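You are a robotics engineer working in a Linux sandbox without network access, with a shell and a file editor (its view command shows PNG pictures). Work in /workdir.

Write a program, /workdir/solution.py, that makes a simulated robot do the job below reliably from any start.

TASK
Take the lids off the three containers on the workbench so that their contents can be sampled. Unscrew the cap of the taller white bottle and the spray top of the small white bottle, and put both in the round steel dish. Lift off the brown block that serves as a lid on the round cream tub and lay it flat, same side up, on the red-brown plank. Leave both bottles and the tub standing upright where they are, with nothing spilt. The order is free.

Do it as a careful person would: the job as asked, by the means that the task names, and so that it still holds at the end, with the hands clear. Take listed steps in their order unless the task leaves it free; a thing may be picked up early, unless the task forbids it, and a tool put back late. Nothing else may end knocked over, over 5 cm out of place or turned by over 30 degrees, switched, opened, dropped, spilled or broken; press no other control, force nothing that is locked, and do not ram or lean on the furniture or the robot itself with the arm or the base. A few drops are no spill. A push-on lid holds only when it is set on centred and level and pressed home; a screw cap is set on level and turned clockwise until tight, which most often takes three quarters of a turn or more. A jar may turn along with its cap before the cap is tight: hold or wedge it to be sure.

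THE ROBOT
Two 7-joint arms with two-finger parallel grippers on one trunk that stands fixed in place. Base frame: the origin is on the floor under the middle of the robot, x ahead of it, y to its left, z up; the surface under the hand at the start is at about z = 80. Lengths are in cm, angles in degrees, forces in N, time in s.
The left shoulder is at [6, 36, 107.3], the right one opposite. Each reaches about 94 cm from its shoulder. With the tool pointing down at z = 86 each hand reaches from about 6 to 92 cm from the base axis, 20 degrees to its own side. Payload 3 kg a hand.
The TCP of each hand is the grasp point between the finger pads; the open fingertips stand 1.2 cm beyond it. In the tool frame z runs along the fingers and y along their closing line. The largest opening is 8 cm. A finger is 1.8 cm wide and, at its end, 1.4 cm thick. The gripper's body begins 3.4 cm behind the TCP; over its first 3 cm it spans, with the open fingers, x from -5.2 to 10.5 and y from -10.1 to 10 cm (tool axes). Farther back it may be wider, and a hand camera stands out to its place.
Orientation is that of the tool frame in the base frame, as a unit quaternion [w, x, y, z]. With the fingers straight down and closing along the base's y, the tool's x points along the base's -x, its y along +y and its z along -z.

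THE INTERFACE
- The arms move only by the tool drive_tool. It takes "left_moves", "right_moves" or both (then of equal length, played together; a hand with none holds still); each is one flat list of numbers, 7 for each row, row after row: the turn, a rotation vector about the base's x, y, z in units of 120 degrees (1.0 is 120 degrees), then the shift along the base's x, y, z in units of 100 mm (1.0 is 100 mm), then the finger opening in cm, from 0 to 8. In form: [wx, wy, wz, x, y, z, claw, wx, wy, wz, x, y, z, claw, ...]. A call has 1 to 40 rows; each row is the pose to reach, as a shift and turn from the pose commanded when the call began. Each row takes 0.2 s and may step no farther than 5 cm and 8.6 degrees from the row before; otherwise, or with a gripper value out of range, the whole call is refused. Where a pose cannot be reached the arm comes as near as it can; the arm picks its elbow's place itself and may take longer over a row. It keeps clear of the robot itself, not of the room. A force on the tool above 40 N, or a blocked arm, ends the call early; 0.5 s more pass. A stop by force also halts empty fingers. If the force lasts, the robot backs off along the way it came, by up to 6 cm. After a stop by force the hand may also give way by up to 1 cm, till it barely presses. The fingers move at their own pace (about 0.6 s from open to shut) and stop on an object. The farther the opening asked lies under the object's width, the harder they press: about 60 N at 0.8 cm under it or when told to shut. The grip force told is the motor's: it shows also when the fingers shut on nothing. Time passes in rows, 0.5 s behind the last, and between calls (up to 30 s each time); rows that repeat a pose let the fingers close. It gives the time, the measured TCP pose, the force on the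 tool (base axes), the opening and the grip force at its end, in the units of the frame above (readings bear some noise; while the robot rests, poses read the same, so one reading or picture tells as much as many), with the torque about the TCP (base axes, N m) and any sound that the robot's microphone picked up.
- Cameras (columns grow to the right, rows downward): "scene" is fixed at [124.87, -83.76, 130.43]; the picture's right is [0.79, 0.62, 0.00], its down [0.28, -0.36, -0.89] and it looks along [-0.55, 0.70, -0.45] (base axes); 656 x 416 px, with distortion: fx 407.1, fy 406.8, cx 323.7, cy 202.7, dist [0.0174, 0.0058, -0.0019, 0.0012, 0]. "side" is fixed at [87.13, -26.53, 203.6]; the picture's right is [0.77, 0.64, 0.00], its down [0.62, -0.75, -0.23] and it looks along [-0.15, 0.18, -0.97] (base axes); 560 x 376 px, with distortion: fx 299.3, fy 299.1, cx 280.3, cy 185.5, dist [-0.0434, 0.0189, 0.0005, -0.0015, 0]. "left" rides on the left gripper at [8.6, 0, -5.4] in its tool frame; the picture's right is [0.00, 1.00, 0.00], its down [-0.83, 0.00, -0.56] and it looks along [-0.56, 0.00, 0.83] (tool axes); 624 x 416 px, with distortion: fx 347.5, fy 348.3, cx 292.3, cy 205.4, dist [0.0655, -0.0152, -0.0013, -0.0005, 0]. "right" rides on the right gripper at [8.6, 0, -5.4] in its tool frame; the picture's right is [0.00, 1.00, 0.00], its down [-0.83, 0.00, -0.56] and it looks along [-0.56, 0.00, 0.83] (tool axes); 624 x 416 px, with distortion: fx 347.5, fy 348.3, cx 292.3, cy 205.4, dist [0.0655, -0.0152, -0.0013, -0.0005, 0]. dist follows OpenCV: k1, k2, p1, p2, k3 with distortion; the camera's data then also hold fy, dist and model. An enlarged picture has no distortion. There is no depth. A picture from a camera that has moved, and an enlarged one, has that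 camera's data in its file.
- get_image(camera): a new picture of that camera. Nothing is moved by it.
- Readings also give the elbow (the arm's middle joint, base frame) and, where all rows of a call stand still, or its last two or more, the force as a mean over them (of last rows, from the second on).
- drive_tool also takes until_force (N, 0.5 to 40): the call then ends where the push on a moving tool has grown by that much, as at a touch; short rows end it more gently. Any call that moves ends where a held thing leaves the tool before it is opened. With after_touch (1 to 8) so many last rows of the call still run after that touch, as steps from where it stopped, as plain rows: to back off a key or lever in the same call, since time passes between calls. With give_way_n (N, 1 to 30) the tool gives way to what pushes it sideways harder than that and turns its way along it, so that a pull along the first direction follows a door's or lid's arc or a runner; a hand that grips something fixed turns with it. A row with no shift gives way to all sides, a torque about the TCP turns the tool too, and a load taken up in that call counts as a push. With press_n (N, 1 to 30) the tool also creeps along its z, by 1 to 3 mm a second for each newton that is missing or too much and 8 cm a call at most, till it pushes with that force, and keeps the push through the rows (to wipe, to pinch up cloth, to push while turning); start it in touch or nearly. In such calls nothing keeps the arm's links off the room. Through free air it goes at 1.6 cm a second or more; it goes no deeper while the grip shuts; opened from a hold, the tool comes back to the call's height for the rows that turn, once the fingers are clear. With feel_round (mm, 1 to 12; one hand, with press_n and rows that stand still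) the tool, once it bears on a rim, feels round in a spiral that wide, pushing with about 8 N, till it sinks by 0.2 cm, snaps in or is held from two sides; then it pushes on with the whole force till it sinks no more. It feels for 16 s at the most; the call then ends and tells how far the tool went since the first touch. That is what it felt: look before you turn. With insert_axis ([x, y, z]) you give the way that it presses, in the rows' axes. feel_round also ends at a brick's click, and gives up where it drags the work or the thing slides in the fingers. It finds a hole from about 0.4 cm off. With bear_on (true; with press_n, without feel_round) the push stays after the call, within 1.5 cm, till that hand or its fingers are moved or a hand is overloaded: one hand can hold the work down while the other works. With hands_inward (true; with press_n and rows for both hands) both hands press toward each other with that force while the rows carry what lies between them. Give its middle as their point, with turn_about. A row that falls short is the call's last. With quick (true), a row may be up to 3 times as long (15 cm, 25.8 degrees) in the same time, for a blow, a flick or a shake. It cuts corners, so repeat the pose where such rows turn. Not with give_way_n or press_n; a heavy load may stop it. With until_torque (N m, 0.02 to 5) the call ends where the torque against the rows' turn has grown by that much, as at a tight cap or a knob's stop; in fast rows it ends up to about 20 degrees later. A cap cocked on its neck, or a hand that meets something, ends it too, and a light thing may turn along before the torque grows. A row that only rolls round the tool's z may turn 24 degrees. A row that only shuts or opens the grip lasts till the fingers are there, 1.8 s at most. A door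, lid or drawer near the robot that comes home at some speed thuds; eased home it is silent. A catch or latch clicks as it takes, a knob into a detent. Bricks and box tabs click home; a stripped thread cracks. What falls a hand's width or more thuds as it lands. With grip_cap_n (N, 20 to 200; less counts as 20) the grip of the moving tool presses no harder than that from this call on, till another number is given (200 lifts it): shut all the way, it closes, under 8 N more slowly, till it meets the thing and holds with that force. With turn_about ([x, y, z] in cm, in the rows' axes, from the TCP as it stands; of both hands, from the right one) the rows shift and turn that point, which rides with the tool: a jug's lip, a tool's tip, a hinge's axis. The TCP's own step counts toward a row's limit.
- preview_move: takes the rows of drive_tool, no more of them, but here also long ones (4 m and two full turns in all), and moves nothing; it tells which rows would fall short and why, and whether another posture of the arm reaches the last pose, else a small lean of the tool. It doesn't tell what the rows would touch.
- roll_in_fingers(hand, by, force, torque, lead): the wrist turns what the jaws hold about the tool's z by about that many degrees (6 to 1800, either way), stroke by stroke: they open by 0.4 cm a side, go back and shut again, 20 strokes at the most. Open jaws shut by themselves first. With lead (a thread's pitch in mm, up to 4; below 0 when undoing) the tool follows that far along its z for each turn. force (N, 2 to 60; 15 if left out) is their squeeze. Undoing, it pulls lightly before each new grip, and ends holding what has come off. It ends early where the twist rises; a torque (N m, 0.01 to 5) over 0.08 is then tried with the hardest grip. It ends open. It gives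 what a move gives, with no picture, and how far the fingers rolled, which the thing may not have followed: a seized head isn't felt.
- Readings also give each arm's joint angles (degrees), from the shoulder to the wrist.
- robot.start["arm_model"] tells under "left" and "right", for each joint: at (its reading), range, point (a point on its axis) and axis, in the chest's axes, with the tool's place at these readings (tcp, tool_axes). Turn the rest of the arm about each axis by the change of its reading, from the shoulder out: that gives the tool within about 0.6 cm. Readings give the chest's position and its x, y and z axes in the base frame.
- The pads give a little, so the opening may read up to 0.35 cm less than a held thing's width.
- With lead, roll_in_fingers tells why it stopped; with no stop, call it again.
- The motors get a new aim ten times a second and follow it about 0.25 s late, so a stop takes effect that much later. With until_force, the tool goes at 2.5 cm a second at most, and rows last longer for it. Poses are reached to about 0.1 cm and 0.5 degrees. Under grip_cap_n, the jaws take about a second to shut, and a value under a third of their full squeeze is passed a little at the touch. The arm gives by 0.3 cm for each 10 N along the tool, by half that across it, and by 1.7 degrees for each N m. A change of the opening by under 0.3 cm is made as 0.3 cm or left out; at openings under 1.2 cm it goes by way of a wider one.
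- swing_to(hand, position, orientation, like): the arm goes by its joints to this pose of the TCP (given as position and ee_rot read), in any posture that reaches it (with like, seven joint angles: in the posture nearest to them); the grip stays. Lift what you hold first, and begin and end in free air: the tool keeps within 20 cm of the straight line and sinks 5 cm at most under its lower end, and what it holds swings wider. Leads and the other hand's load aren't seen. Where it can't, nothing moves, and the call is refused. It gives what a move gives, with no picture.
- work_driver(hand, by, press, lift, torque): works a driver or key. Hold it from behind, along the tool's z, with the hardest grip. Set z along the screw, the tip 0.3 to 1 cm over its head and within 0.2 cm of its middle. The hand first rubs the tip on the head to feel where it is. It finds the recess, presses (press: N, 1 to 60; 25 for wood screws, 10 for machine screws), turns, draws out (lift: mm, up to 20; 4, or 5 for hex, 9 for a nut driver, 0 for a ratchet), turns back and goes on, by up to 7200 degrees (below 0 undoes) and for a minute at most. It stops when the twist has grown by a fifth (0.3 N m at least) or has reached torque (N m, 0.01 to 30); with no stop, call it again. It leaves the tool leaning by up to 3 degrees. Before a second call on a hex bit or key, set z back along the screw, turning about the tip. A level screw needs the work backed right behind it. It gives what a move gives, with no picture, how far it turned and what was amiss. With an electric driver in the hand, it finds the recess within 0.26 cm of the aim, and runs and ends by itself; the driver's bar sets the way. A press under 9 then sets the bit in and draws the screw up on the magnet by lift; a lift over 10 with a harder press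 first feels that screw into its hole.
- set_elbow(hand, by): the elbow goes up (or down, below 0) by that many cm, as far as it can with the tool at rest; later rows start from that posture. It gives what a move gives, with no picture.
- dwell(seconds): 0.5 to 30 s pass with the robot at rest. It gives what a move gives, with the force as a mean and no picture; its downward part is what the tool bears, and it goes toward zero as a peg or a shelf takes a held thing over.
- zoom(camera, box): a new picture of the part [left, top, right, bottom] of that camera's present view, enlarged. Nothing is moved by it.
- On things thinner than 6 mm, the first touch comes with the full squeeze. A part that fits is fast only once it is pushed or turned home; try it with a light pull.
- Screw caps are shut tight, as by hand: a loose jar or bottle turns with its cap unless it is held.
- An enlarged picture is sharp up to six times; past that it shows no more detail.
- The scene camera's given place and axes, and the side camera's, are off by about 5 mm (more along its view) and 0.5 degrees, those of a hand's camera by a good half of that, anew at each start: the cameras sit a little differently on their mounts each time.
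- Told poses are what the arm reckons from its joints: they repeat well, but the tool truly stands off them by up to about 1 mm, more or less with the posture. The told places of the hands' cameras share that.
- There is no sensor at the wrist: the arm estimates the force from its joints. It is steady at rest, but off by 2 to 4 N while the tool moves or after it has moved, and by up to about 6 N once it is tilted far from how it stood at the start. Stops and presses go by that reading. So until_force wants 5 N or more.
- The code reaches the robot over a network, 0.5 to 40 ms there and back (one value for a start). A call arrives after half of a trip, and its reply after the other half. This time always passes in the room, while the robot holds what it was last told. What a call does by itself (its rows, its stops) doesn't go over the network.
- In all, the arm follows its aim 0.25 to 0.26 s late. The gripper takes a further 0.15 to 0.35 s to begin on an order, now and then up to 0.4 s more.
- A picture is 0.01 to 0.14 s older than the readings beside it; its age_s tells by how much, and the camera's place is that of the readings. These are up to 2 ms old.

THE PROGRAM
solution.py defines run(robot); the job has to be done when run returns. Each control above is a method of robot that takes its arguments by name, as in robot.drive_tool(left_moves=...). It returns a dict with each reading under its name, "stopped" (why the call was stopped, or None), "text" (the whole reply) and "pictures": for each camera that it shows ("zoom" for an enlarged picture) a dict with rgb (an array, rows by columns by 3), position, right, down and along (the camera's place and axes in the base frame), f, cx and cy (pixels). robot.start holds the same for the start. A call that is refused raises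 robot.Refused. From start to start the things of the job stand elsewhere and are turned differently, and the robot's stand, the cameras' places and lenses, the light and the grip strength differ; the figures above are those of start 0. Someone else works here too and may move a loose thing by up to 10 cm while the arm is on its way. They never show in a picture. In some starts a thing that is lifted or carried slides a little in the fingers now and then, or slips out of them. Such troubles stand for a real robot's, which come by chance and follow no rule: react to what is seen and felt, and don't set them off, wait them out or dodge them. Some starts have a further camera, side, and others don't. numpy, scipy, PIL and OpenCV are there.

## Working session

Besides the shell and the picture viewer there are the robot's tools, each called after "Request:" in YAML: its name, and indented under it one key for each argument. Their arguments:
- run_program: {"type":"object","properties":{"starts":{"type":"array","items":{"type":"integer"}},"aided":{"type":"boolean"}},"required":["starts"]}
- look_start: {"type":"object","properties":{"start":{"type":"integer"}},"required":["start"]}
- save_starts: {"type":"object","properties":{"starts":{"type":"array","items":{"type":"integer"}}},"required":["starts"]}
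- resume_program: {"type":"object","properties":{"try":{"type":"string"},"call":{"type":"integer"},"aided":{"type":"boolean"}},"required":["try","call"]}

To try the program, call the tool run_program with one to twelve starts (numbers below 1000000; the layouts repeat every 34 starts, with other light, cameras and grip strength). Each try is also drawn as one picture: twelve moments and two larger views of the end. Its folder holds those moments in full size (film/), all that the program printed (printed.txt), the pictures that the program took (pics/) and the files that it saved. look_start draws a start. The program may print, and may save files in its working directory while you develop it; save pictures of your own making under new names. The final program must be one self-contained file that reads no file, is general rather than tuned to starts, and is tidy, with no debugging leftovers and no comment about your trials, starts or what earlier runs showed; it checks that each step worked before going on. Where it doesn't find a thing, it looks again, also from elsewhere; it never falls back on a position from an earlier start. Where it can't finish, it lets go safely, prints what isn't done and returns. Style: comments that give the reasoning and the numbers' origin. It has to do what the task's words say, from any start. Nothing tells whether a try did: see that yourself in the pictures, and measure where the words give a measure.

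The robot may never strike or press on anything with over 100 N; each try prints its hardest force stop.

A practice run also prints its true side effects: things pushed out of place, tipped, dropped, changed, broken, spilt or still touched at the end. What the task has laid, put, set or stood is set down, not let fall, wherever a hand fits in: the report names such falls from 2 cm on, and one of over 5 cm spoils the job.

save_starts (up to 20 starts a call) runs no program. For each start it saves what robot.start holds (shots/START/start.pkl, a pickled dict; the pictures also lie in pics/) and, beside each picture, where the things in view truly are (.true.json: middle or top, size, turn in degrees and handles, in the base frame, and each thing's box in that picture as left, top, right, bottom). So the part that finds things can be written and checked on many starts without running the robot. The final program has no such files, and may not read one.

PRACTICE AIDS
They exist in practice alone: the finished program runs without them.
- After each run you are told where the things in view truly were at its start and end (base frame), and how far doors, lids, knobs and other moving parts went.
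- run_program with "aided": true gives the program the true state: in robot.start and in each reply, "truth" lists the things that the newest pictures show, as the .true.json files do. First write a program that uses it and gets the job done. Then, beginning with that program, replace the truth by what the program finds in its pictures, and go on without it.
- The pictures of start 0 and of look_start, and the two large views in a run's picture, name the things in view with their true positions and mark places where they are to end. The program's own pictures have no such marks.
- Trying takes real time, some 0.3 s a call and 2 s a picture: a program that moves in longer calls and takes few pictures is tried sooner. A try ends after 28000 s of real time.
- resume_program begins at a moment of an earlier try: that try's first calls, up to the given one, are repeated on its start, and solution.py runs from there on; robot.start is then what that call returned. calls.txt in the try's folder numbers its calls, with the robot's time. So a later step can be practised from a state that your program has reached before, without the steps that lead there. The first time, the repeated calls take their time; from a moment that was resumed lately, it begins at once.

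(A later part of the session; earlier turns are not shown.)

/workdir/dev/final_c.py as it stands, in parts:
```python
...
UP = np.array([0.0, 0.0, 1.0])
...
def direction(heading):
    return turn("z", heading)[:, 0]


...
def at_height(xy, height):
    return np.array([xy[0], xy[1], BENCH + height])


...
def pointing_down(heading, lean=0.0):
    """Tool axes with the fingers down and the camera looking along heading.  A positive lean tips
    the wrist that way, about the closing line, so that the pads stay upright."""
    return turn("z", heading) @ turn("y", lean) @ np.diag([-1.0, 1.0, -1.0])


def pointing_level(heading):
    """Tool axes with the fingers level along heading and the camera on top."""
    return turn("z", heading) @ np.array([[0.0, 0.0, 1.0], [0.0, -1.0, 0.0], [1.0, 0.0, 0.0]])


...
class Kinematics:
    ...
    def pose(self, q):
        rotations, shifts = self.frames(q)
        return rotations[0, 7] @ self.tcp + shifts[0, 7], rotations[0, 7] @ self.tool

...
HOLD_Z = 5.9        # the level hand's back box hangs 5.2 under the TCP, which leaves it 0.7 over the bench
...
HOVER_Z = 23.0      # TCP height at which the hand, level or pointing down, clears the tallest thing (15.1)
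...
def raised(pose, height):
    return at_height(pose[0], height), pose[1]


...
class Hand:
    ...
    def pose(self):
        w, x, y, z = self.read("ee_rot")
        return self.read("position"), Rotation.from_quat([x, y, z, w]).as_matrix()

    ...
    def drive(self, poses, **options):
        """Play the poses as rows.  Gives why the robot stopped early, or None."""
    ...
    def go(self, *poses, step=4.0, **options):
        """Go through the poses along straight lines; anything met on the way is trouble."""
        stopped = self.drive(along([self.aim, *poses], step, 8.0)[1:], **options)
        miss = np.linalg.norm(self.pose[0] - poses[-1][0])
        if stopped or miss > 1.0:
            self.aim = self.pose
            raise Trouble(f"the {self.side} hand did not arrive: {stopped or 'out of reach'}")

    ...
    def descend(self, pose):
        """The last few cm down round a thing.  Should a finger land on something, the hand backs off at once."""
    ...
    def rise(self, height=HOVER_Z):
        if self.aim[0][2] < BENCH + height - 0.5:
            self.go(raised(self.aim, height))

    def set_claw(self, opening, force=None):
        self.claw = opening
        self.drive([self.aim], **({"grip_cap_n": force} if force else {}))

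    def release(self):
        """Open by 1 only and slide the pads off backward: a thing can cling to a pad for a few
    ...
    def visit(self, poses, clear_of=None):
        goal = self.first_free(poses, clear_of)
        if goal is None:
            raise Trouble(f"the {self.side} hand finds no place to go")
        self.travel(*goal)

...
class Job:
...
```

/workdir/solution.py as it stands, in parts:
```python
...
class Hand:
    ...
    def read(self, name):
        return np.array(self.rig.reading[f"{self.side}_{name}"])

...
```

Request:
resume_program:
  try: "runs/053_start1067"
  call: 266

```text
start 1067: the program ran to its end; ended at 373 s after 9 calls; force stops 0; side effects: spray bottle was pushed out of place; spray bottle is still touched; picture: runs/054_start1067/film.png
truly, at the start (base frame, cm): refill bottle middle [76.8, 13.2, 87.4], turned -84.0 degrees; steel parts dish middle [59.8, 32.0, 81.9], turned -1.0 degrees; small spray bottle middle [69.1, 7.5, 85.1], turned 12.0 degrees; sanding block middle [73.0, -10.0, 90.0], turned 90.0 degrees; hardwood plank middle [89.2, -24.0, 80.9], turned 3.0 degrees; bottle cap middle [76.8, 13.2, 94.3], turned -84.0 degrees; spray button middle [69.1, 7.5, 91.5], slid to -0.0 (shut 0.0, open 0.4); sprayer collar middle [69.1, 7.5, 89.8], turned 12.0 degrees; screw tub middle [73.0, -10.0, 84.3], turned 90.0 degrees
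truly, at the end (base frame, cm): refill bottle middle [76.9, 13.3, 87.4], turned -85.0 degrees; steel parts dish middle [59.8, 32.0, 81.9], turned -1.0 degrees; small spray bottle middle [63.2, 7.2, 102.1], turned 12.0 degrees; sanding block middle [72.7, -10.0, 90.0], turned 90.0 degrees; hardwood plank middle [89.2, -24.0, 80.9], turned 3.0 degrees; screw tub middle [73.0, -10.0, 84.3], turned 90.0 degrees; spray button middle [58.5, 31.0, 82.8], slid to -0.0 (shut 0.0, open 0.4); sprayer collar middle [58.5, 31.0, 81.1], turned -46.0 degrees; bottle cap middle [60.6, 32.6, 81.2], turned 159.0 degrees
truly, parts that move: spray button slides from 0 (shut) to 4 (open) mm: -0 at the start, -0 to -0 on the way, -0 at the end; battery release button slides from 0 (shut) to 4 (open) mm: -0 at the start, -0 to -0 on the way, -0 at the end
start None [66.24, 9.16, 85.96] [-2.3, 0.0, -0.7] [0.2, -0.35, 0.03] 3.74 56.8
[0.0, 0.708, 0.0, 0.707]
open None [66.24, 9.16, 85.96] [-1.8, 0.1, -1.6] [0.2, -0.38, 0.02] 4.73 0.1
back None [63.7, 9.17, 85.94] [-2.0, 0.5, -1.9] [0.11, -0.33, 0.11] 4.73 0.1
wide None [63.7, 9.17, 85.94] [-1.9, 0.5, -1.7] [0.11, -0.32, 0.11] 8.01 0.0
up None [63.77, 9.17, 102.98] [-1.1, 0.7, -2.8] [0.14, -0.4, 0.08] 8.01 0.1
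```

```bash
cd /workdir && cp dev/final_c.py solution.py; cat > dev/mont.py <<'EOF'
import sys,glob,cv2,numpy as np
fs=sys.argv[2:]; n=int(sys.argv[1]); ims=[]
for f in fs:
    im=cv2.resize(cv2.imread(f),(390,260),interpolation=cv2.INTER_AREA); cv2.putText(im,f.split('/')[-1],(4,16),0,.5,(0,255,255),2); ims.append(im)
while len(ims)%n: ims.append(ims[0]*0)
cv2.imwrite('/workdir/dev/v.png',np.vstack([np.hstack(ims[i:i+n]) for i in range(0,len(ims),n)]))
EOF
d=$(ls -d runs/*_start1067 | tail -1); python dev/mont.py 3 $(ls $d/pics/*right.png | tail -5)
```

```text
(no output)
```

View /workdir/dev/v.png

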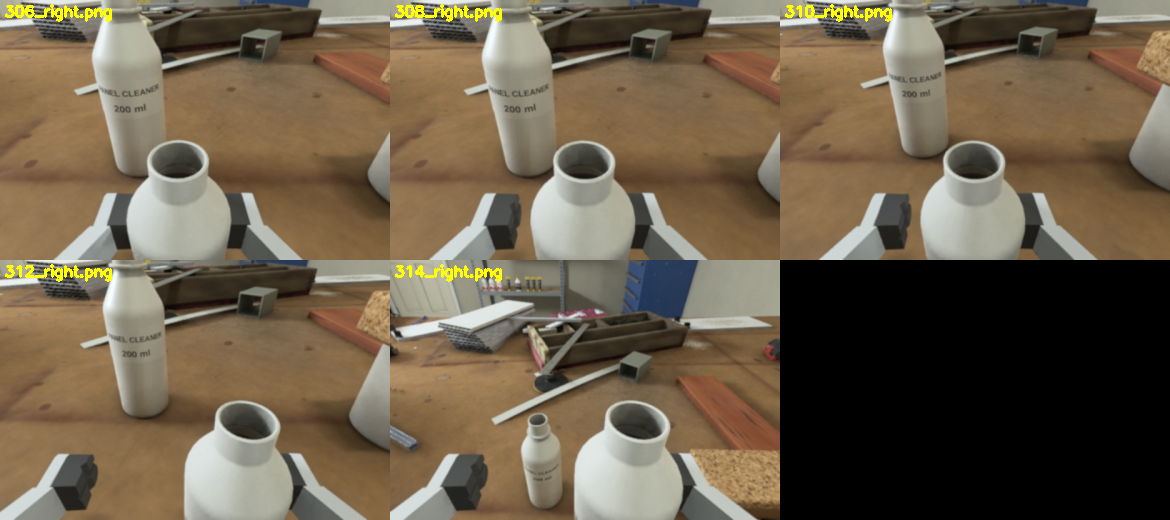

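```bash
cd /workdir
cat > dev/cling.py <<'EOF'
import numpy as np
from scipy.spatial.transform import Rotation
def run(robot):
    r=robot.start; S=SIDE
    w,x,y,z=r[S+'_ee_rot']; A=Rotation.from_quat([x,y,z,w]).as_matrix()
    st={'claw':0.0,'w':r[S+'_finger_gap']}
    def show(tag,r):
        t=[t for t in robot.get_image(camera=S).get('truth',[]) if t['name']==NAME]
        print(f"{tag:14s} t{r['t']:.1f}",'STOP' if r['stopped'] else '',r[S+'_position'],'F',r[S+'_contact_force'],'gap',r[S+'_finger_gap'],r[S+'_finger_force'],'|',[(t['centre'],t['tilt']) for t in t])
    for op,*a in STEPS:
        if op=='claw': st['claw']=a[0] if a[0] in (0,8) else st['w']+a[0]; r=robot.drive_tool(**{S+'_moves':[0,0,0,0,0,0,st['claw']]},**(a[1] if len(a)>1 else {}))
        elif op=='dwell': r=robot.dwell(seconds=a[0])
        else:
            v={'up':np.array([0,0,1.]),'fwd':A[:,2],'side':A[:,1]}[op]*a[0]; n=a[1]
            r=robot.drive_tool(**{S+'_moves':np.ravel([[0,0,0,*(v*s/10),st['claw']] for s in np.arange(1,n+1)/n]).tolist()})
        show(f'{op} {a[0]}',r)
SIDE='right'; NAME='small spray bottle'
EOF
(cat dev/cling.py; echo "STEPS=[('claw',1.0),('fwd',-1.0,2),('up',-0.2,1),('up',-0.2,1),('up',0.4,1),('fwd',-1.0,2),('dwell',5),('fwd',-1.0,2),('dwell',10),('fwd',-1.0,2)]") > solution.py
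```

```text
(no output)
```

Request:
resume_program:
  try: "runs/053_start1067"
  call: 266
  aided: true

```text
start 1067: the program ran to its end; ended at 391 s after 20 calls; force stops 0; side effects: spray bottle is still touched; picture: runs/055_start1067/film.png
truly, at the start (base frame, cm): refill bottle middle [76.8, 13.2, 87.4], turned -84.0 degrees; steel parts dish middle [59.8, 32.0, 81.9], turned -1.0 degrees; small spray bottle middle [69.1, 7.5, 85.1], turned 12.0 degrees; sanding block middle [73.0, -10.0, 90.0], turned 90.0 degrees; hardwood plank middle [89.2, -24.0, 80.9], turned 3.0 degrees; bottle cap middle [76.8, 13.2, 94.3], turned -84.0 degrees; spray button middle [69.1, 7.5, 91.5], slid to -0.0 (shut 0.0, open 0.4); sprayer collar middle [69.1, 7.5, 89.8], turned 12.0 degrees; screw tub middle [73.0, -10.0, 84.3], turned 90.0 degrees
truly, at the end (base frame, cm): refill bottle middle [76.9, 13.3, 87.4], turned -85.0 degrees; steel parts dish middle [59.8, 32.0, 81.9], turned -1.0 degrees; small spray bottle middle [61.7, 8.9, 85.1], turned 13.0 degrees; sanding block middle [72.7, -10.0, 90.0], turned 90.0 degrees; hardwood plank middle [89.2, -24.0, 80.9], turned 3.0 degrees; spray button middle [58.5, 31.0, 82.8], slid to -0.0 (shut 0.0, open 0.4); screw tub middle [73.0, -10.0, 84.3], turned 90.0 degrees; sprayer collar middle [58.5, 31.0, 81.1], turned -46.0 degrees; bottle cap middle [60.6, 32.6, 81.2], turned 159.0 degrees
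truly, parts that move: spray button slides from 0 (shut) to 4 (open) mm: -0 at the start, -0 to -0 on the way, -0 at the end
claw 1.0       t368.8  [66.24, 9.16, 85.96] F [-1.8, 0.0, -1.7] gap 4.73 0.1 | [([65.7, 8.9, 85.1], 0)]
fwd -1.0       t369.8  [65.27, 9.17, 85.95] F [-1.8, 0.9, -2.7] gap 4.73 0.1 | [([64.7, 8.9, 85.1], 0)]
up -0.2        t370.5  [65.29, 9.19, 85.95] F [-2.0, 0.3, 0.8] gap 4.73 0.4 | [([64.7, 8.9, 85.1], 0)]
up -0.2        t371.2  [65.32, 9.24, 85.94] F [-1.8, -0.2, 5.0] gap 4.73 0.1 | [([64.7, 8.9, 85.1], 0)]
up 0.4         t371.9  [65.21, 9.18, 85.92] F [-1.5, 0.7, -1.8] gap 4.73 0.2 | [([64.6, 8.9, 85.1], 0)]
fwd -1.0       t372.9  [64.28, 9.19, 85.96] F [-1.4, 0.0, -2.2] gap 4.73 0.0 | [([63.7, 8.9, 85.1], 0)]
dwell 5        t378.4  [64.26, 9.19, 85.96] F [-1.3, 0.1, -1.9] gap 4.73 0.1 | [([63.7, 8.9, 85.1], 0)]
fwd -1.0       t379.3  [63.26, 9.22, 85.94] F [-1.6, 0.1, -1.4] gap 4.73 0.1 | [([62.7, 8.9, 85.1], 0)]
dwell 10       t389.8  [63.29, 9.19, 85.94] F [-1.5, 0.0, -1.3] gap 4.73 0.1 | [([62.7, 8.9, 85.1], 0)]
fwd -1.0       t390.8  [62.22, 9.23, 85.93] F [-1.9, 0.6, -1.3] gap 4.73 0.0 | [([61.7, 8.9, 85.1], 0)]
```

```bash
cd /workdir && cp dev/final_c.py solution.py
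```

```text
(no output)
```

```bash
cd /workdir; (cat dev/cling.py; echo "STEPS=[('claw',1.0),('fwd',-0.6,2),('claw',0,{'grip_cap_n':20}),('claw',1.0),('fwd',-0.6,2),('claw',0,{'grip_cap_n':200}),('claw',1.0),('fwd',-0.6,2),('up',-0.4,1),('up',-0.3,1),('up',-0.3,1),('up',-0.3,1),('up',1.3,1),('fwd',-1.0,2)]") > solution.py
```

```text
(no output)
```

Request:
resume_program:
  try: "runs/053_start1067"
  call: 266
  aided: true

```text
start 1067: the program ran to its end; ended at 382 s after 28 calls; force stops 0; side effects: spray bottle is still touched; picture: runs/056_start1067/film.png
truly, at the start (base frame, cm): refill bottle middle [76.8, 13.2, 87.4], turned -84.0 degrees; steel parts dish middle [59.8, 32.0, 81.9], turned -1.0 degrees; small spray bottle middle [69.1, 7.5, 85.1], turned 12.0 degrees; sanding block middle [73.0, -10.0, 90.0], turned 90.0 degrees; hardwood plank middle [89.2, -24.0, 80.9], turned 3.0 degrees; bottle cap middle [76.8, 13.2, 94.3], turned -84.0 degrees; spray button middle [69.1, 7.5, 91.5], slid to -0.0 (shut 0.0, open 0.4); sprayer collar middle [69.1, 7.5, 89.8], turned 12.0 degrees; screw tub middle [73.0, -10.0, 84.3], turned 90.0 degrees
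truly, at the end (base frame, cm): refill bottle middle [76.9, 13.3, 87.4], turned -85.0 degrees; steel parts dish middle [59.8, 32.0, 81.9], turned -1.0 degrees; small spray bottle middle [62.9, 8.9, 85.1], turned 13.0 degrees; sanding block middle [72.7, -10.0, 90.0], turned 90.0 degrees; hardwood plank middle [89.2, -24.0, 80.9], turned 3.0 degrees; screw tub middle [73.0, -10.0, 84.3], turned 90.0 degrees; spray button middle [58.5, 31.0, 82.8], slid to -0.0 (shut 0.0, open 0.4); sprayer collar middle [58.5, 31.0, 81.1], turned -46.0 degrees; bottle cap middle [60.6, 32.6, 81.2], turned 159.0 degrees; edge band strip middle [107.0, 6.9, 80.6], turned 128.0 degrees; sanding pad middle [107.2, 15.1, 81.7], turned 90.0 degrees
truly, parts that move: spray button slides from 0 (shut) to 4 (open) mm: -0 at the start, -0 to -0 on the way, -0 at the end
claw 1.0       t368.8  [66.24, 9.16, 85.96] F [-1.8, 0.0, -1.7] gap 4.73 0.1 | [([65.7, 8.9, 85.1], 0)]
fwd -0.6       t369.8  [65.63, 9.27, 85.94] F [-2.0, 0.8, -3.4] gap 4.73 0.2 | [([65.1, 8.9, 85.1], 0)]
claw 0         t371.5  [65.7, 9.15, 85.93] F [-2.5, 1.0, -3.5] gap 3.74 17.3 | [([65.1, 9.3, 85.1], 0)]
claw 1.0       t372.4  [65.69, 9.15, 85.93] F [-2.5, 0.9, -3.7] gap 4.76 0.1 | [([65.1, 8.8, 85.1], 0)]
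fwd -0.6       t373.3  [65.06, 9.16, 85.93] F [-2.2, 0.7, -2.4] gap 4.76 0.5 | [([64.5, 8.9, 85.1], 0)]
claw 0         t375.0  [65.05, 9.16, 85.93] F [-2.2, 0.9, -2.8] gap 3.74 56.7 | [([64.5, 9.4, 85.1], 0)]
claw 1.0       t376.1  [65.05, 9.16, 85.93] F [-2.2, 1.0, -2.8] gap 4.76 0.2 | [([64.5, 8.9, 85.1], 0)]
fwd -0.6       t377.0  [64.49, 9.16, 85.94] F [-2.9, 0.4, -1.9] gap 4.76 0.1 | [([63.9, 8.9, 85.1], 0)]
up -0.4        t377.8  [64.52, 9.2, 85.94] F [-2.9, -0.3, 5.8] gap 4.76 0.1 | [([63.9, 8.9, 85.1], 0)]
up -0.3        t378.5  [64.54, 9.21, 85.94] F [-4.5, -1.5, 11.7] gap 4.76 0.8 | [([63.9, 8.9, 85.1], 0)]
up -0.3        t379.2  [64.56, 9.25, 85.95] F [-5.9, -2.9, 17.7] gap 4.78 1.8 | [([63.9, 8.9, 85.1], 0)]
up -0.3        t379.9  [64.61, 9.29, 85.95] F [-5.4, -2.5, 23.5] gap 4.78 2.6 | [([64.0, 9.0, 85.1], 0)]
up 1.3         t380.7  [64.43, 9.16, 85.95] F [-2.3, 0.3, -1.6] gap 4.76 0.0 | [([63.8, 8.9, 85.1], 0)]
fwd -1.0       t381.6  [63.43, 9.22, 85.93] F [-1.7, -1.0, -3.1] gap 4.76 0.0 | [([62.9, 8.9, 85.1], 0)]
```

```bash
cd /workdir && cp dev/final_c.py solution.py
```

```text
(no output)
```

```bash
cd /workdir
python - <<'EOF'
s=open('dev/cling.py').read()
s=s.replace("""        elif op=='dwell'""","""        elif op in ('roll','pitch','yaw'):
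            ax={'roll':A[:,2],'pitch':A[:,1],'yaw':np.array([0,0,1.])}[op]; piv=np.array([0,0,80-r[S+'_position'][2]])
            rows=[]
            for g in a[0]:
                R=Rotation.from_rotvec(ax*g,degrees=True); rows.append([*(ax*g/120),*((piv-R.apply(piv))/10),st['claw']])
            r=robot.drive_tool(**{S+'_moves':np.ravel(rows).tolist()})
        elif op=='dwell'""").replace("'gap',r[S+'_finger_gap']","'T',r[S+'_wrist_torque'],'gap',r[S+'_finger_gap']")
open('dev/cling.py','w').write(s)
EOF
(cat dev/cling.py; echo "STEPS=[('claw',1.0),('up',-0.6,2),('roll',[2.5,5]),('roll',[-5,-10]),('roll',[2.5,5]),('up',0.6,1),('fwd',-0.6,2),('up',-0.6,2),('yaw',[5,10,15]),('yaw',[-7.5,-15,-22.5,-30]),('yaw',[5,10,15]),('up',0.6,1),('fwd',-0.6,2)]") > solution.py
```

```text
(no output)
```

Request:
resume_program:
  try: "runs/053_start1067"
  call: 266
  aided: true

```text
start 1067: the program ran to its end; ended at 380 s after 26 calls; force stops 0; side effects: spray bottle is still touched; picture: runs/057_start1067/film.png
truly, at the start (base frame, cm): refill bottle middle [76.8, 13.2, 87.4], turned -84.0 degrees; steel parts dish middle [59.8, 32.0, 81.9], turned -1.0 degrees; small spray bottle middle [69.1, 7.5, 85.1], turned 12.0 degrees; sanding block middle [73.0, -10.0, 90.0], turned 90.0 degrees; hardwood plank middle [89.2, -24.0, 80.9], turned 3.0 degrees; bottle cap middle [76.8, 13.2, 94.3], turned -84.0 degrees; spray button middle [69.1, 7.5, 91.5], slid to -0.0 (shut 0.0, open 0.4); sprayer collar middle [69.1, 7.5, 89.8], turned 12.0 degrees; screw tub middle [73.0, -10.0, 84.3], turned 90.0 degrees
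truly, at the end (base frame, cm): refill bottle middle [76.9, 13.3, 87.4], turned -85.0 degrees; steel parts dish middle [59.8, 32.0, 81.9], turned -1.0 degrees; small spray bottle middle [64.5, 8.9, 85.1], turned 12.0 degrees; sanding block middle [72.7, -10.0, 90.0], turned 90.0 degrees; hardwood plank middle [89.2, -24.0, 80.9], turned 3.0 degrees; screw tub middle [73.0, -10.0, 84.3], turned 90.0 degrees; spray button middle [58.5, 31.0, 82.8], slid to -0.0 (shut 0.0, open 0.4); sprayer collar middle [58.5, 31.0, 81.1], turned -46.0 degrees; bottle cap middle [60.6, 32.6, 81.2], turned 159.0 degrees; edge band strip middle [107.0, 6.9, 80.6], turned 128.0 degrees; sanding pad middle [107.2, 15.1, 81.7], turned 90.0 degrees
truly, parts that move: spray button slides from 0 (shut) to 4 (open) mm: -0 at the start, -0 to -0 on the way, -0 at the end
claw 1.0       t368.8  [66.24, 9.16, 85.96] F [-1.8, 0.0, -1.7] T [0.19, -0.38, 0.02] gap 4.73 0.1 | [([65.7, 8.9, 85.1], 0)]
up -0.6        t369.8  [66.34, 9.25, 85.94] F [-2.5, -1.0, 8.6] T [0.06, -0.24, 0.04] gap 4.76 0.0 | [([65.7, 8.9, 85.1], 0)]
roll [2.5, 5]  t370.7  [66.33, 8.72, 86.12] F [-3.4, -0.8, 13.0] T [-0.11, -0.01, -0.04] gap 4.73 0.1 | [([65.7, 8.5, 85.2], 5)]
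roll [-5, -10] t371.6  [66.38, 9.76, 86.0] F [-3.3, -2.6, 12.9] T [0.11, -0.34, 0.06] gap 4.76 2.0 | [([65.7, 9.4, 85.2], 5)]
roll [2.5, 5]  t372.5  [66.41, 9.28, 85.96] F [-2.5, -1.1, 12.4] T [0.0, -0.03, 0.0] gap 4.76 0.9 | [([65.8, 9.0, 85.1], 0)]
up 0.6         t373.2  [66.29, 9.21, 85.93] F [-2.2, 1.1, 0.5] T [0.15, -0.34, -0.12] gap 4.73 0.1 | [([65.7, 8.9, 85.1], 0)]
fwd -0.6       t374.2  [65.72, 9.2, 85.95] F [-0.5, 0.6, 0.1] T [0.2, -0.41, -0.02] gap 4.73 0.1 | [([65.2, 8.9, 85.1], 0)]
up -0.6        t375.1  [65.77, 9.24, 85.95] F [-1.5, 0.2, 12.1] T [0.09, -0.07, -0.08] gap 4.76 0.0 | [([65.2, 8.9, 85.1], 0)]
yaw [5, 10, 15] t376.2  [65.65, 9.39, 85.96] F [-4.7, 0.9, 12.5] T [0.07, -0.19, -0.04] gap 4.73 0.0 | [([65.2, 9.0, 85.1], 0)]
yaw [-7.5, -15, -22.5, -30] t377.6  [65.85, 9.12, 85.93] F [-0.8, -2.2, 11.6] T [-0.1, -0.07, 0.17] gap 4.76 0.9 | [([65.1, 9.0, 85.1], 0)]
yaw [5, 10, 15] t378.7  [65.64, 9.44, 85.91] F [-4.0, 2.1, 12.2] T [0.06, -0.11, -0.14] gap 4.73 0.1 | [([65.1, 9.1, 85.1], 0)]
up 0.6         t379.4  [65.59, 9.23, 85.92] F [-2.8, 1.1, 1.6] T [0.12, -0.24, -0.06] gap 4.73 0.1 | [([65.0, 9.0, 85.1], 0)]
fwd -0.6       t380.3  [65.11, 9.15, 85.94] F [-0.8, 0.7, 1.2] T [0.13, -0.36, -0.12] gap 4.73 0.2 | [([64.5, 8.9, 85.1], 0)]
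```

```bash
cd /workdir && cp dev/final_c.py solution.py
```

```text
(no output)
```

```bash
cd /workdir; sed -n 55,92p src/1_head.py; cat > dev/exp_left.py <<'EOF'


def run(robot):
    start=dict(robot.start)
    job=Job(robot); L,R=job.left,job.right; R.claw=0.0
    job.things.update({'tall bottle':np.array([76.9,13.3,0,0]),'tub':np.array([73,-10,0,0.]),'dish':np.array([59.8,32,0,0])})
    def show(tag):
        r=dict(job.reading); t=[t for t in robot.get_image(camera='right').get('truth',[]) if t['name']=='small spray bottle']
        print(f"{tag:10s}",'STOP' if r['stopped'] else '','L',r['left_position'],r['left_contact_force'],r['left_finger_gap'],'R',r['right_position'],r['right_contact_force'],r['right_finger_gap'],r['right_finger_force'],[(t['centre'],t['tilt']) for t in t])
    R.set_claw(4.75); show('open')
    robot.zoom(camera='right',box=[300,270,460,400])
    neck=at_height((65.7,8.9),10.65); axes=pointing_down(0,22)
    L.set_claw(4.0)
    L.visit([raised((neck,axes),HOVER_Z)]); L.go((neck+4.5*UP,axes)); L.descend((neck,axes)); L.set_claw(2.4); L.set_claw(0.0,force=200); show('neck')
    for c in (5.2,5.7,6.4,8.0):
        R.set_claw(c); show(f'claw {c}')
    robot.zoom(camera='scene',box=[250,170,370,270])
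EOF
cat dev/final_c.py dev/exp_left.py > solution.py
```

```text
def unit(v):
    return v / np.linalg.norm(v, axis=-1, keepdims=True)


def turn(axis, degrees):
    return Rotation.from_euler(axis, degrees, degrees=True).as_matrix()


def direction(heading):
    return turn("z", heading)[:, 0]


def bearing(v):
    return float(np.degrees(np.arctan2(v[1], v[0])))


def at_height(xy, height):
    return np.array([xy[0], xy[1], BENCH + height])


def distance(a, b):
    return float(np.hypot(a[0] - b[0], a[1] - b[1]))


def offset_from(origin, place):
    """A place's offset along and across the heading of the place origin."""
    return (np.r_[place[:2] - origin[:2], 0.0] @ turn("z", origin[2]))[:2]


def pointing_down(heading, lean=0.0):
    """Tool axes with the fingers down and the camera looking along heading.  A positive lean tips
    the wrist that way, about the closing line, so that the pads stay upright."""
    return turn("z", heading) @ turn("y", lean) @ np.diag([-1.0, 1.0, -1.0])


def pointing_level(heading):
    """Tool axes with the fingers level along heading and the camera on top."""
    return turn("z", heading) @ np.array([[0.0, 0.0, 1.0], [0.0, -1.0, 0.0], [1.0, 0.0, 0.0]])
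```

Request:
resume_program:
  try: "runs/053_start1067"
  call: 266
  aided: true

```text
start 1067: the program ran to its end; ended at 387 s after 21 calls; force stops 0; side effects: spray bottle is still touched; picture: runs/058_start1067/film.png
truly, at the start (base frame, cm): refill bottle middle [76.8, 13.2, 87.4], turned -84.0 degrees; steel parts dish middle [59.8, 32.0, 81.9], turned -1.0 degrees; small spray bottle middle [69.1, 7.5, 85.1], turned 12.0 degrees; sanding block middle [73.0, -10.0, 90.0], turned 90.0 degrees; hardwood plank middle [89.2, -24.0, 80.9], turned 3.0 degrees; bottle cap middle [76.8, 13.2, 94.3], turned -84.0 degrees; spray button middle [69.1, 7.5, 91.5], slid to -0.0 (shut 0.0, open 0.4); sprayer collar middle [69.1, 7.5, 89.8], turned 12.0 degrees; screw tub middle [73.0, -10.0, 84.3], turned 90.0 degrees
truly, at the end (base frame, cm): refill bottle middle [76.9, 13.3, 87.4], turned -85.0 degrees; steel parts dish middle [59.8, 32.0, 81.9], turned -1.0 degrees; small spray bottle middle [65.5, 8.3, 85.1], turned 12.0 degrees; sanding block middle [72.7, -10.0, 90.0], turned 90.0 degrees; hardwood plank middle [89.2, -24.0, 80.9], turned 3.0 degrees; screw tub middle [73.0, -10.0, 84.3], turned 90.0 degrees; spray button middle [58.5, 31.0, 82.8], slid to -0.0 (shut 0.0, open 0.4); sprayer collar middle [58.5, 31.0, 81.1], turned -46.0 degrees; bottle cap middle [60.6, 32.6, 81.2], turned 159.0 degrees; edge band strip middle [107.0, 6.9, 80.6], turned 128.0 degrees; sanding pad middle [107.2, 15.1, 81.7], turned 90.0 degrees
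truly, parts that move: spray button slides from 0 (shut) to 4 (open) mm: -0 at the start, -0 to -0 on the way, -0 at the end
open        L [41.98, 40.01, 118.0] [1.2, -0.5, 0.4] 3.3 R [66.24, 9.16, 85.96] [-1.8, 0.0, -1.7] 4.73 0.1 [([65.7, 8.9, 85.1], 0)]
neck        L [65.76, 8.89, 90.63] [0.3, 0.0, 0.9] 1.82 R [66.25, 9.13, 85.96] [-2.8, -0.4, -2.0] 4.76 0.5 [([65.7, 8.8, 85.1], 0)]
claw 5.2    L [65.72, 8.78, 90.66] [0.1, -3.7, 0.4] 1.82 R [66.23, 9.2, 85.96] [-2.4, 3.2, -2.3] 5.12 0.0 [([65.6, 8.7, 85.1], 0)]
claw 5.7    L [65.7, 8.7, 90.65] [0.4, -6.0, 0.5] 1.82 R [66.18, 9.38, 85.94] [-1.0, 5.3, -3.4] 5.69 0.0 [([65.6, 8.6, 85.1], 0)]
claw 6.4    L [65.68, 8.65, 90.65] [-0.7, -6.2, 1.2] 1.82 R [66.14, 9.67, 85.96] [0.8, 5.8, -3.2] 6.37 0.1 [([65.6, 8.5, 85.1], 1)]
claw 8.0    L [65.61, 8.43, 90.65] [-1.1, -11.3, -0.3] 1.82 R [66.05, 10.19, 85.94] [-0.2, 9.9, -1.3] 7.9 0.1 [([65.5, 8.3, 85.1], 1)]
```

```bash
cd /workdir && cp dev/final_c.py solution.py; d=$(ls -d runs/*_start1067 | tail -1); python dev/mont.py 3 $(ls $d/pics/*zoom.png) $(ls $d/pics/*right.png | tail -4)
```

```text
(no output)
```

View /workdir/dev/v.png

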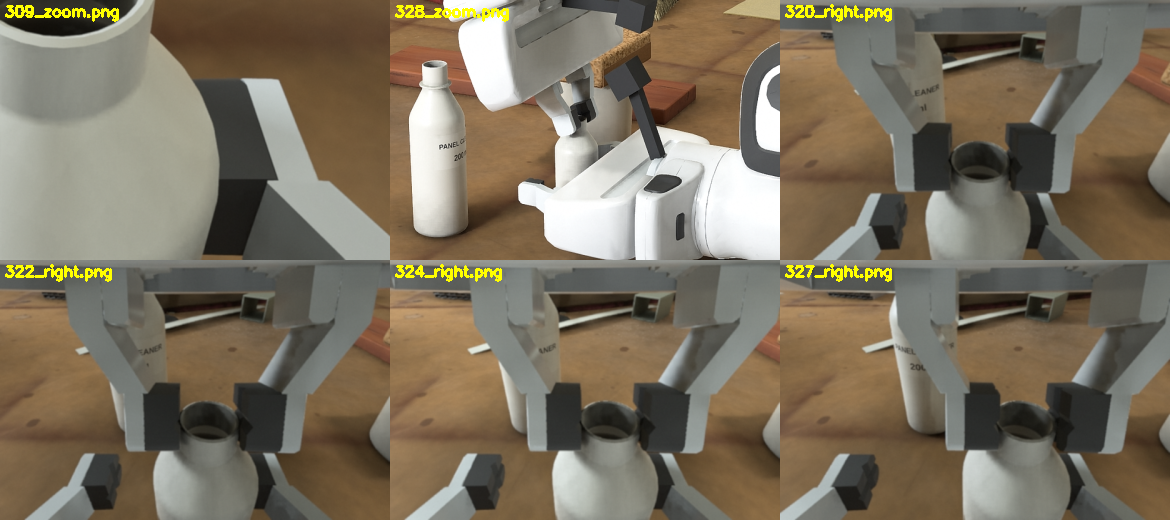

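```bash
cd /workdir; python - <<'EOF'
s=open('dev/exp_left.py').read()
s=s.replace("    robot.zoom(camera='right',box=[300,270,460,400])\n","")
s=s[:s.index("    for c in (5.2")]+'''    R.set_claw(8.0); show('claw 8')
    for k in range(4):
        R.drive([(R.aim[0]+[0,-0.8,0],R.aim[1])]); show(f'pull {k}')
        if np.linalg.norm(R.read('contact_force'))<6: break
'''
open('dev/exp_left2.py','w').write(s)
EOF
cat dev/final_c.py dev/exp_left2.py > solution.py
```

```text
(no output)
```

Request:
resume_program:
  try: "runs/053_start1067"
  call: 266
  aided: true

```text
start 1067: the program ran to its end; ended at 383 s after 17 calls; force stops 0; side effects: spray bottle is still touched; picture: runs/059_start1067/film.png
truly, at the start (base frame, cm): refill bottle middle [76.8, 13.2, 87.4], turned -84.0 degrees; steel parts dish middle [59.8, 32.0, 81.9], turned -1.0 degrees; small spray bottle middle [69.1, 7.5, 85.1], turned 12.0 degrees; sanding block middle [73.0, -10.0, 90.0], turned 90.0 degrees; hardwood plank middle [89.2, -24.0, 80.9], turned 3.0 degrees; bottle cap middle [76.8, 13.2, 94.3], turned -84.0 degrees; spray button middle [69.1, 7.5, 91.5], slid to -0.0 (shut 0.0, open 0.4); sprayer collar middle [69.1, 7.5, 89.8], turned 12.0 degrees; screw tub middle [73.0, -10.0, 84.3], turned 90.0 degrees
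truly, at the end (base frame, cm): refill bottle middle [76.9, 13.3, 87.4], turned -85.0 degrees; steel parts dish middle [59.8, 32.0, 81.9], turned -1.0 degrees; small spray bottle middle [65.7, 8.5, 85.2], turned 12.0 degrees; sanding block middle [72.7, -10.0, 90.0], turned 90.0 degrees; hardwood plank middle [89.2, -24.0, 80.9], turned 3.0 degrees; screw tub middle [73.0, -10.0, 84.3], turned 90.0 degrees; spray button middle [58.5, 31.0, 82.8], slid to -0.0 (shut 0.0, open 0.4); sprayer collar middle [58.5, 31.0, 81.1], turned -46.0 degrees; bottle cap middle [60.6, 32.6, 81.2], turned 159.0 degrees; edge band strip middle [107.0, 6.9, 80.6], turned 128.0 degrees; sanding pad middle [107.2, 15.1, 81.7], turned 90.0 degrees
truly, parts that move: spray button slides from 0 (shut) to 4 (open) mm: -0 at the start, -0 to -0 on the way, -0 at the end
open        L [41.98, 40.01, 118.0] [1.2, -0.5, 0.4] 3.3 R [66.24, 9.16, 85.96] [-1.8, 0.0, -1.7] 4.73 0.1 [([65.7, 8.9, 85.1], 0)]
neck        L [65.64, 8.9, 90.67] [1.6, -0.9, 0.8] 1.82 R [66.25, 9.14, 85.96] [-2.4, 0.2, -2.0] 4.73 0.4 [([65.7, 8.9, 85.1], 0)]
claw 8      L [65.46, 8.1, 90.75] [-1.0, -14.9, 0.0] 1.82 R [65.99, 9.87, 86.03] [0.2, 13.3, -2.9] 7.88 0.2 [([65.5, 8.0, 85.2], 1)]
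pull 0      L [65.41, 7.79, 90.75] [-1.4, -20.6, 0.6] 1.82 R [65.92, 9.38, 86.07] [0.7, 19.5, -3.1] 7.83 0.0 [([65.4, 7.5, 85.2], 2)]
pull 1      L [65.7, 8.89, 90.81] [0.2, -3.0, 3.5] 1.82 R [66.13, 7.73, 86.07] [-0.5, 1.5, -1.3] 8.01 0.0 [([65.7, 8.5, 85.2], 4)]
```

```bash
cd /workdir && (cat dev/cling.py; echo "STEPS=[('claw',1.0),('fwd',-1.0,2),('fwd',-1.5,2)]") > solution.py
```

```text
(no output)
```

Request:
resume_program:
  try: "runs/053_start1067"
  call: 229
  aided: true

```text
start 1067: the program ran to its end; ended at 306 s after 6 calls; force stops 0; side effects: spray bottle is still touched; picture: runs/060_start1067/film.png
truly, at the start (base frame, cm): refill bottle middle [76.8, 13.2, 87.4], turned -84.0 degrees; steel parts dish middle [59.8, 32.0, 81.9], turned -1.0 degrees; small spray bottle middle [69.1, 7.5, 85.1], turned 12.0 degrees; sanding block middle [73.0, -10.0, 90.0], turned 90.0 degrees; hardwood plank middle [89.2, -24.0, 80.9], turned 3.0 degrees; bottle cap middle [76.8, 13.2, 94.3], turned -84.0 degrees; spray button middle [69.1, 7.5, 91.5], slid to -0.0 (shut 0.0, open 0.4); sprayer collar middle [69.1, 7.5, 89.8], turned 12.0 degrees; screw tub middle [73.0, -10.0, 84.3], turned 90.0 degrees
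truly, at the end (base frame, cm): refill bottle middle [76.9, 13.3, 87.4], turned -85.0 degrees; steel parts dish middle [59.8, 32.0, 81.9], turned -1.0 degrees; small spray bottle middle [63.2, 8.9, 85.1], turned 12.0 degrees; sanding block middle [72.7, -10.0, 90.0], turned 90.0 degrees; hardwood plank middle [89.2, -24.0, 80.9], turned 3.0 degrees; sprayer collar middle [63.2, 8.9, 89.8], turned 12.0 degrees; spray button middle [63.2, 8.9, 91.5], slid to -0.0 (shut 0.0, open 0.4); screw tub middle [73.0, -10.0, 84.3], turned 90.0 degrees; bottle cap middle [60.5, 32.6, 81.2], turned 159.0 degrees; edge band strip middle [107.0, 6.9, 80.6], turned 128.0 degrees; sanding pad middle [107.2, 15.1, 81.7], turned 90.0 degrees
truly, parts that move: spray button slides from 0 (shut) to 4 (open) mm: -0 at the start, -0 to -0 on the way, -0 at the end; battery release button slides from 0 (shut) to 4 (open) mm: -0 at the start, -0 to -0 on the way, -0 at the end
claw 1.0       t304.4  [66.29, 9.15, 85.93] F [-2.4, 0.0, -1.5] T [0.13, -0.29, 0.08] gap 4.76 0.1 | [([65.7, 8.9, 85.1], 0)]
fwd -1.0       t305.3  [65.21, 9.23, 85.94] F [-1.7, 0.6, -0.7] T [0.28, -0.19, -0.1] gap 4.76 0.1 | [([64.6, 8.9, 85.1], 0)]
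fwd -1.5       t306.3  [63.78, 9.16, 85.93] F [-0.8, 0.5, -1.1] T [0.25, -0.24, -0.08] gap 4.76 0.1 | [([63.2, 8.9, 85.1], 0)]
```

```bash
cd /workdir && cp dev/final_c.py solution.py
```

```text
(no output)
```

```bash
cd /workdir; cat > dev/exp_stat.py <<'EOF'


def run(robot):
    job=Job(robot); L,R=job.left,job.right; R.claw=8.0
    job.things.update({'tall bottle':np.array([76.9,13.3,0,0]),'tub':np.array([73,-10,0,0.]),'dish':np.array([59.8,32,0,0])})
    W=3.8; rng=np.random.default_rng(SEED); out=open('stat.txt','w')
    def truth():
        t=[t for t in robot.get_image(camera='right')['truth'] if t['name']=='small spray bottle'][0]
        return np.array(t['centre']),t.get('turn',t.get('turned',0)),t
    def shut(k):
        st=[]
        def c(o,f=None):
            R.claw=o; st.append(R.drive([R.aim],**({'grip_cap_n':f} if f else {})))
        if k in (1,3): c(W+0.4)
        if k in (2,3): c(0.0,20)
        if k==4: c(W+0.4); c(W-0.15)
        c(0.0,200); return any(st)
    def cure(heading):
        p=truth()[0]; top=at_height(p,10.05); axes=pointing_down(heading,22)
        L.set_claw(4.4); L.visit([raised((top,axes),HOVER_Z)]); L.go((top+4.5*UP,axes)); L.descend((top,axes)); L.set_claw(2.8); L.set_claw(0.0,force=200)
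        home=R.aim; R.set_claw(8.0); fs=[]
        for i in range(5):
            f=R.read('contact_force')@R.aim[1][:,1]; fs.append(round(f))
            if abs(f)<6: break
            R.drive([(R.aim[0]-0.5*np.sign(f)*R.aim[1][:,1],R.aim[1])])
        R.drive([home]); L.release(); L.rise()
        return fs
    p,turn0,t=truth(); print(t, R.pose[0])
    for i,(k,dx,dy,yaw) in enumerate(CASES(rng)):
        if i:
            p,turn0,t=truth()
            R.go((at_height(p,HOLD_Z)+dx*direction(yaw)+dy*direction(yaw+90),pointing_level(yaw)))
        stop=shut(k); gap=float(R.read('finger_gap'))
        R.set_claw(gap+1.0); z=R.pose[0][2]; f0=R.read('contact_force')[2]; aim=R.aim
        R.drive([(aim[0]-0.35*UP,aim[1])]); sink=z-R.pose[0][2]; f=R.read('contact_force')[2]-f0
        R.drive([aim]); lock=sink<0.17; note=''
        if lock: note=cure(yaw)
        else: R.set_claw(8.0)
        print(i,k,f'dx {dx:.2f} dy {dy:.2f} yaw {yaw:.1f} turn {turn0} gap {gap} sink {sink:.2f} F {f:.1f}','STOP'*stop,'LOCK'*int(lock),note,p.round(1),t['tilt'],file=out,flush=True)
        if t['tilt']>10: break
EOF
(cat dev/final_c.py dev/exp_stat.py; cat <<'EOF'
SEED=1
def CASES(rng):
    yield 0,0,0,0
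    for i in range(60):
        yield 0,rng.uniform(0.0,0.8),(-1)**i*rng.uniform(0,0.3),rng.uniform(-8,8)
EOF
) > solution.py
```

```text
(no output)
```

Request:
resume_program:
  try: "runs/053_start1067"
  call: 228
  aided: true

```text
start 1067: the program ran to its end; ended at 915 s after 667 calls; force stops 1, the hardest at 40 N; side effects: dish was pushed out of place; spray bottle was pushed out of place; picture: runs/061_start1067/film.png
truly, at the start (base frame, cm): refill bottle middle [76.8, 13.2, 87.4], turned -84.0 degrees; steel parts dish middle [59.8, 32.0, 81.9], turned -1.0 degrees; small spray bottle middle [69.1, 7.5, 85.1], turned 12.0 degrees; sanding block middle [73.0, -10.0, 90.0], turned 90.0 degrees; hardwood plank middle [89.2, -24.0, 80.9], turned 3.0 degrees; bottle cap middle [76.8, 13.2, 94.3], turned -84.0 degrees; spray button middle [69.1, 7.5, 91.5], slid to -0.0 (shut 0.0, open 0.4); sprayer collar middle [69.1, 7.5, 89.8], turned 12.0 degrees; screw tub middle [73.0, -10.0, 84.3], turned 90.0 degrees
truly, at the end (base frame, cm): refill bottle middle [76.9, 13.3, 87.4], turned -85.0 degrees; steel parts dish middle [64.0, 37.5, 81.9], turned -4.0 degrees; small spray bottle middle [65.4, 23.2, 85.1], turned 21.0 degrees; sanding block middle [72.7, -10.0, 90.0], turned 90.0 degrees; hardwood plank middle [89.2, -24.0, 80.9], turned 3.0 degrees; sprayer collar middle [65.4, 23.2, 89.8], turned 21.0 degrees; spray button middle [65.4, 23.2, 91.5], slid to -0.0 (shut 0.0, open 0.4); bottle cap middle [64.6, 37.7, 81.2], turned 156.0 degrees; screw tub middle [73.0, -10.0, 84.3], turned 90.0 degrees; sanding pad middle [107.2, 15.1, 81.7], turned 90.0 degrees; edge band strip middle [107.0, 6.9, 80.6],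 turned 128.0 degrees
truly, parts that move: spray button slides from 0 (shut) to 4 (open) mm: -0 at the start, -0 to -0 on the way, -0 at the end; battery release button slides from 0 (shut) to 4 (open) mm: -0 at the start, -0 to -0 on the way, -0 at the end
{'name': 'small spray bottle', 'centre': [65.7, 9.5, 85.1], 'size': [3.8, 3.8, 10.2], 'yaw': 12.0, 'tilt': 0, 'foot_top_z': [80.0, 90.2]} [66.28  9.11 85.91]
```

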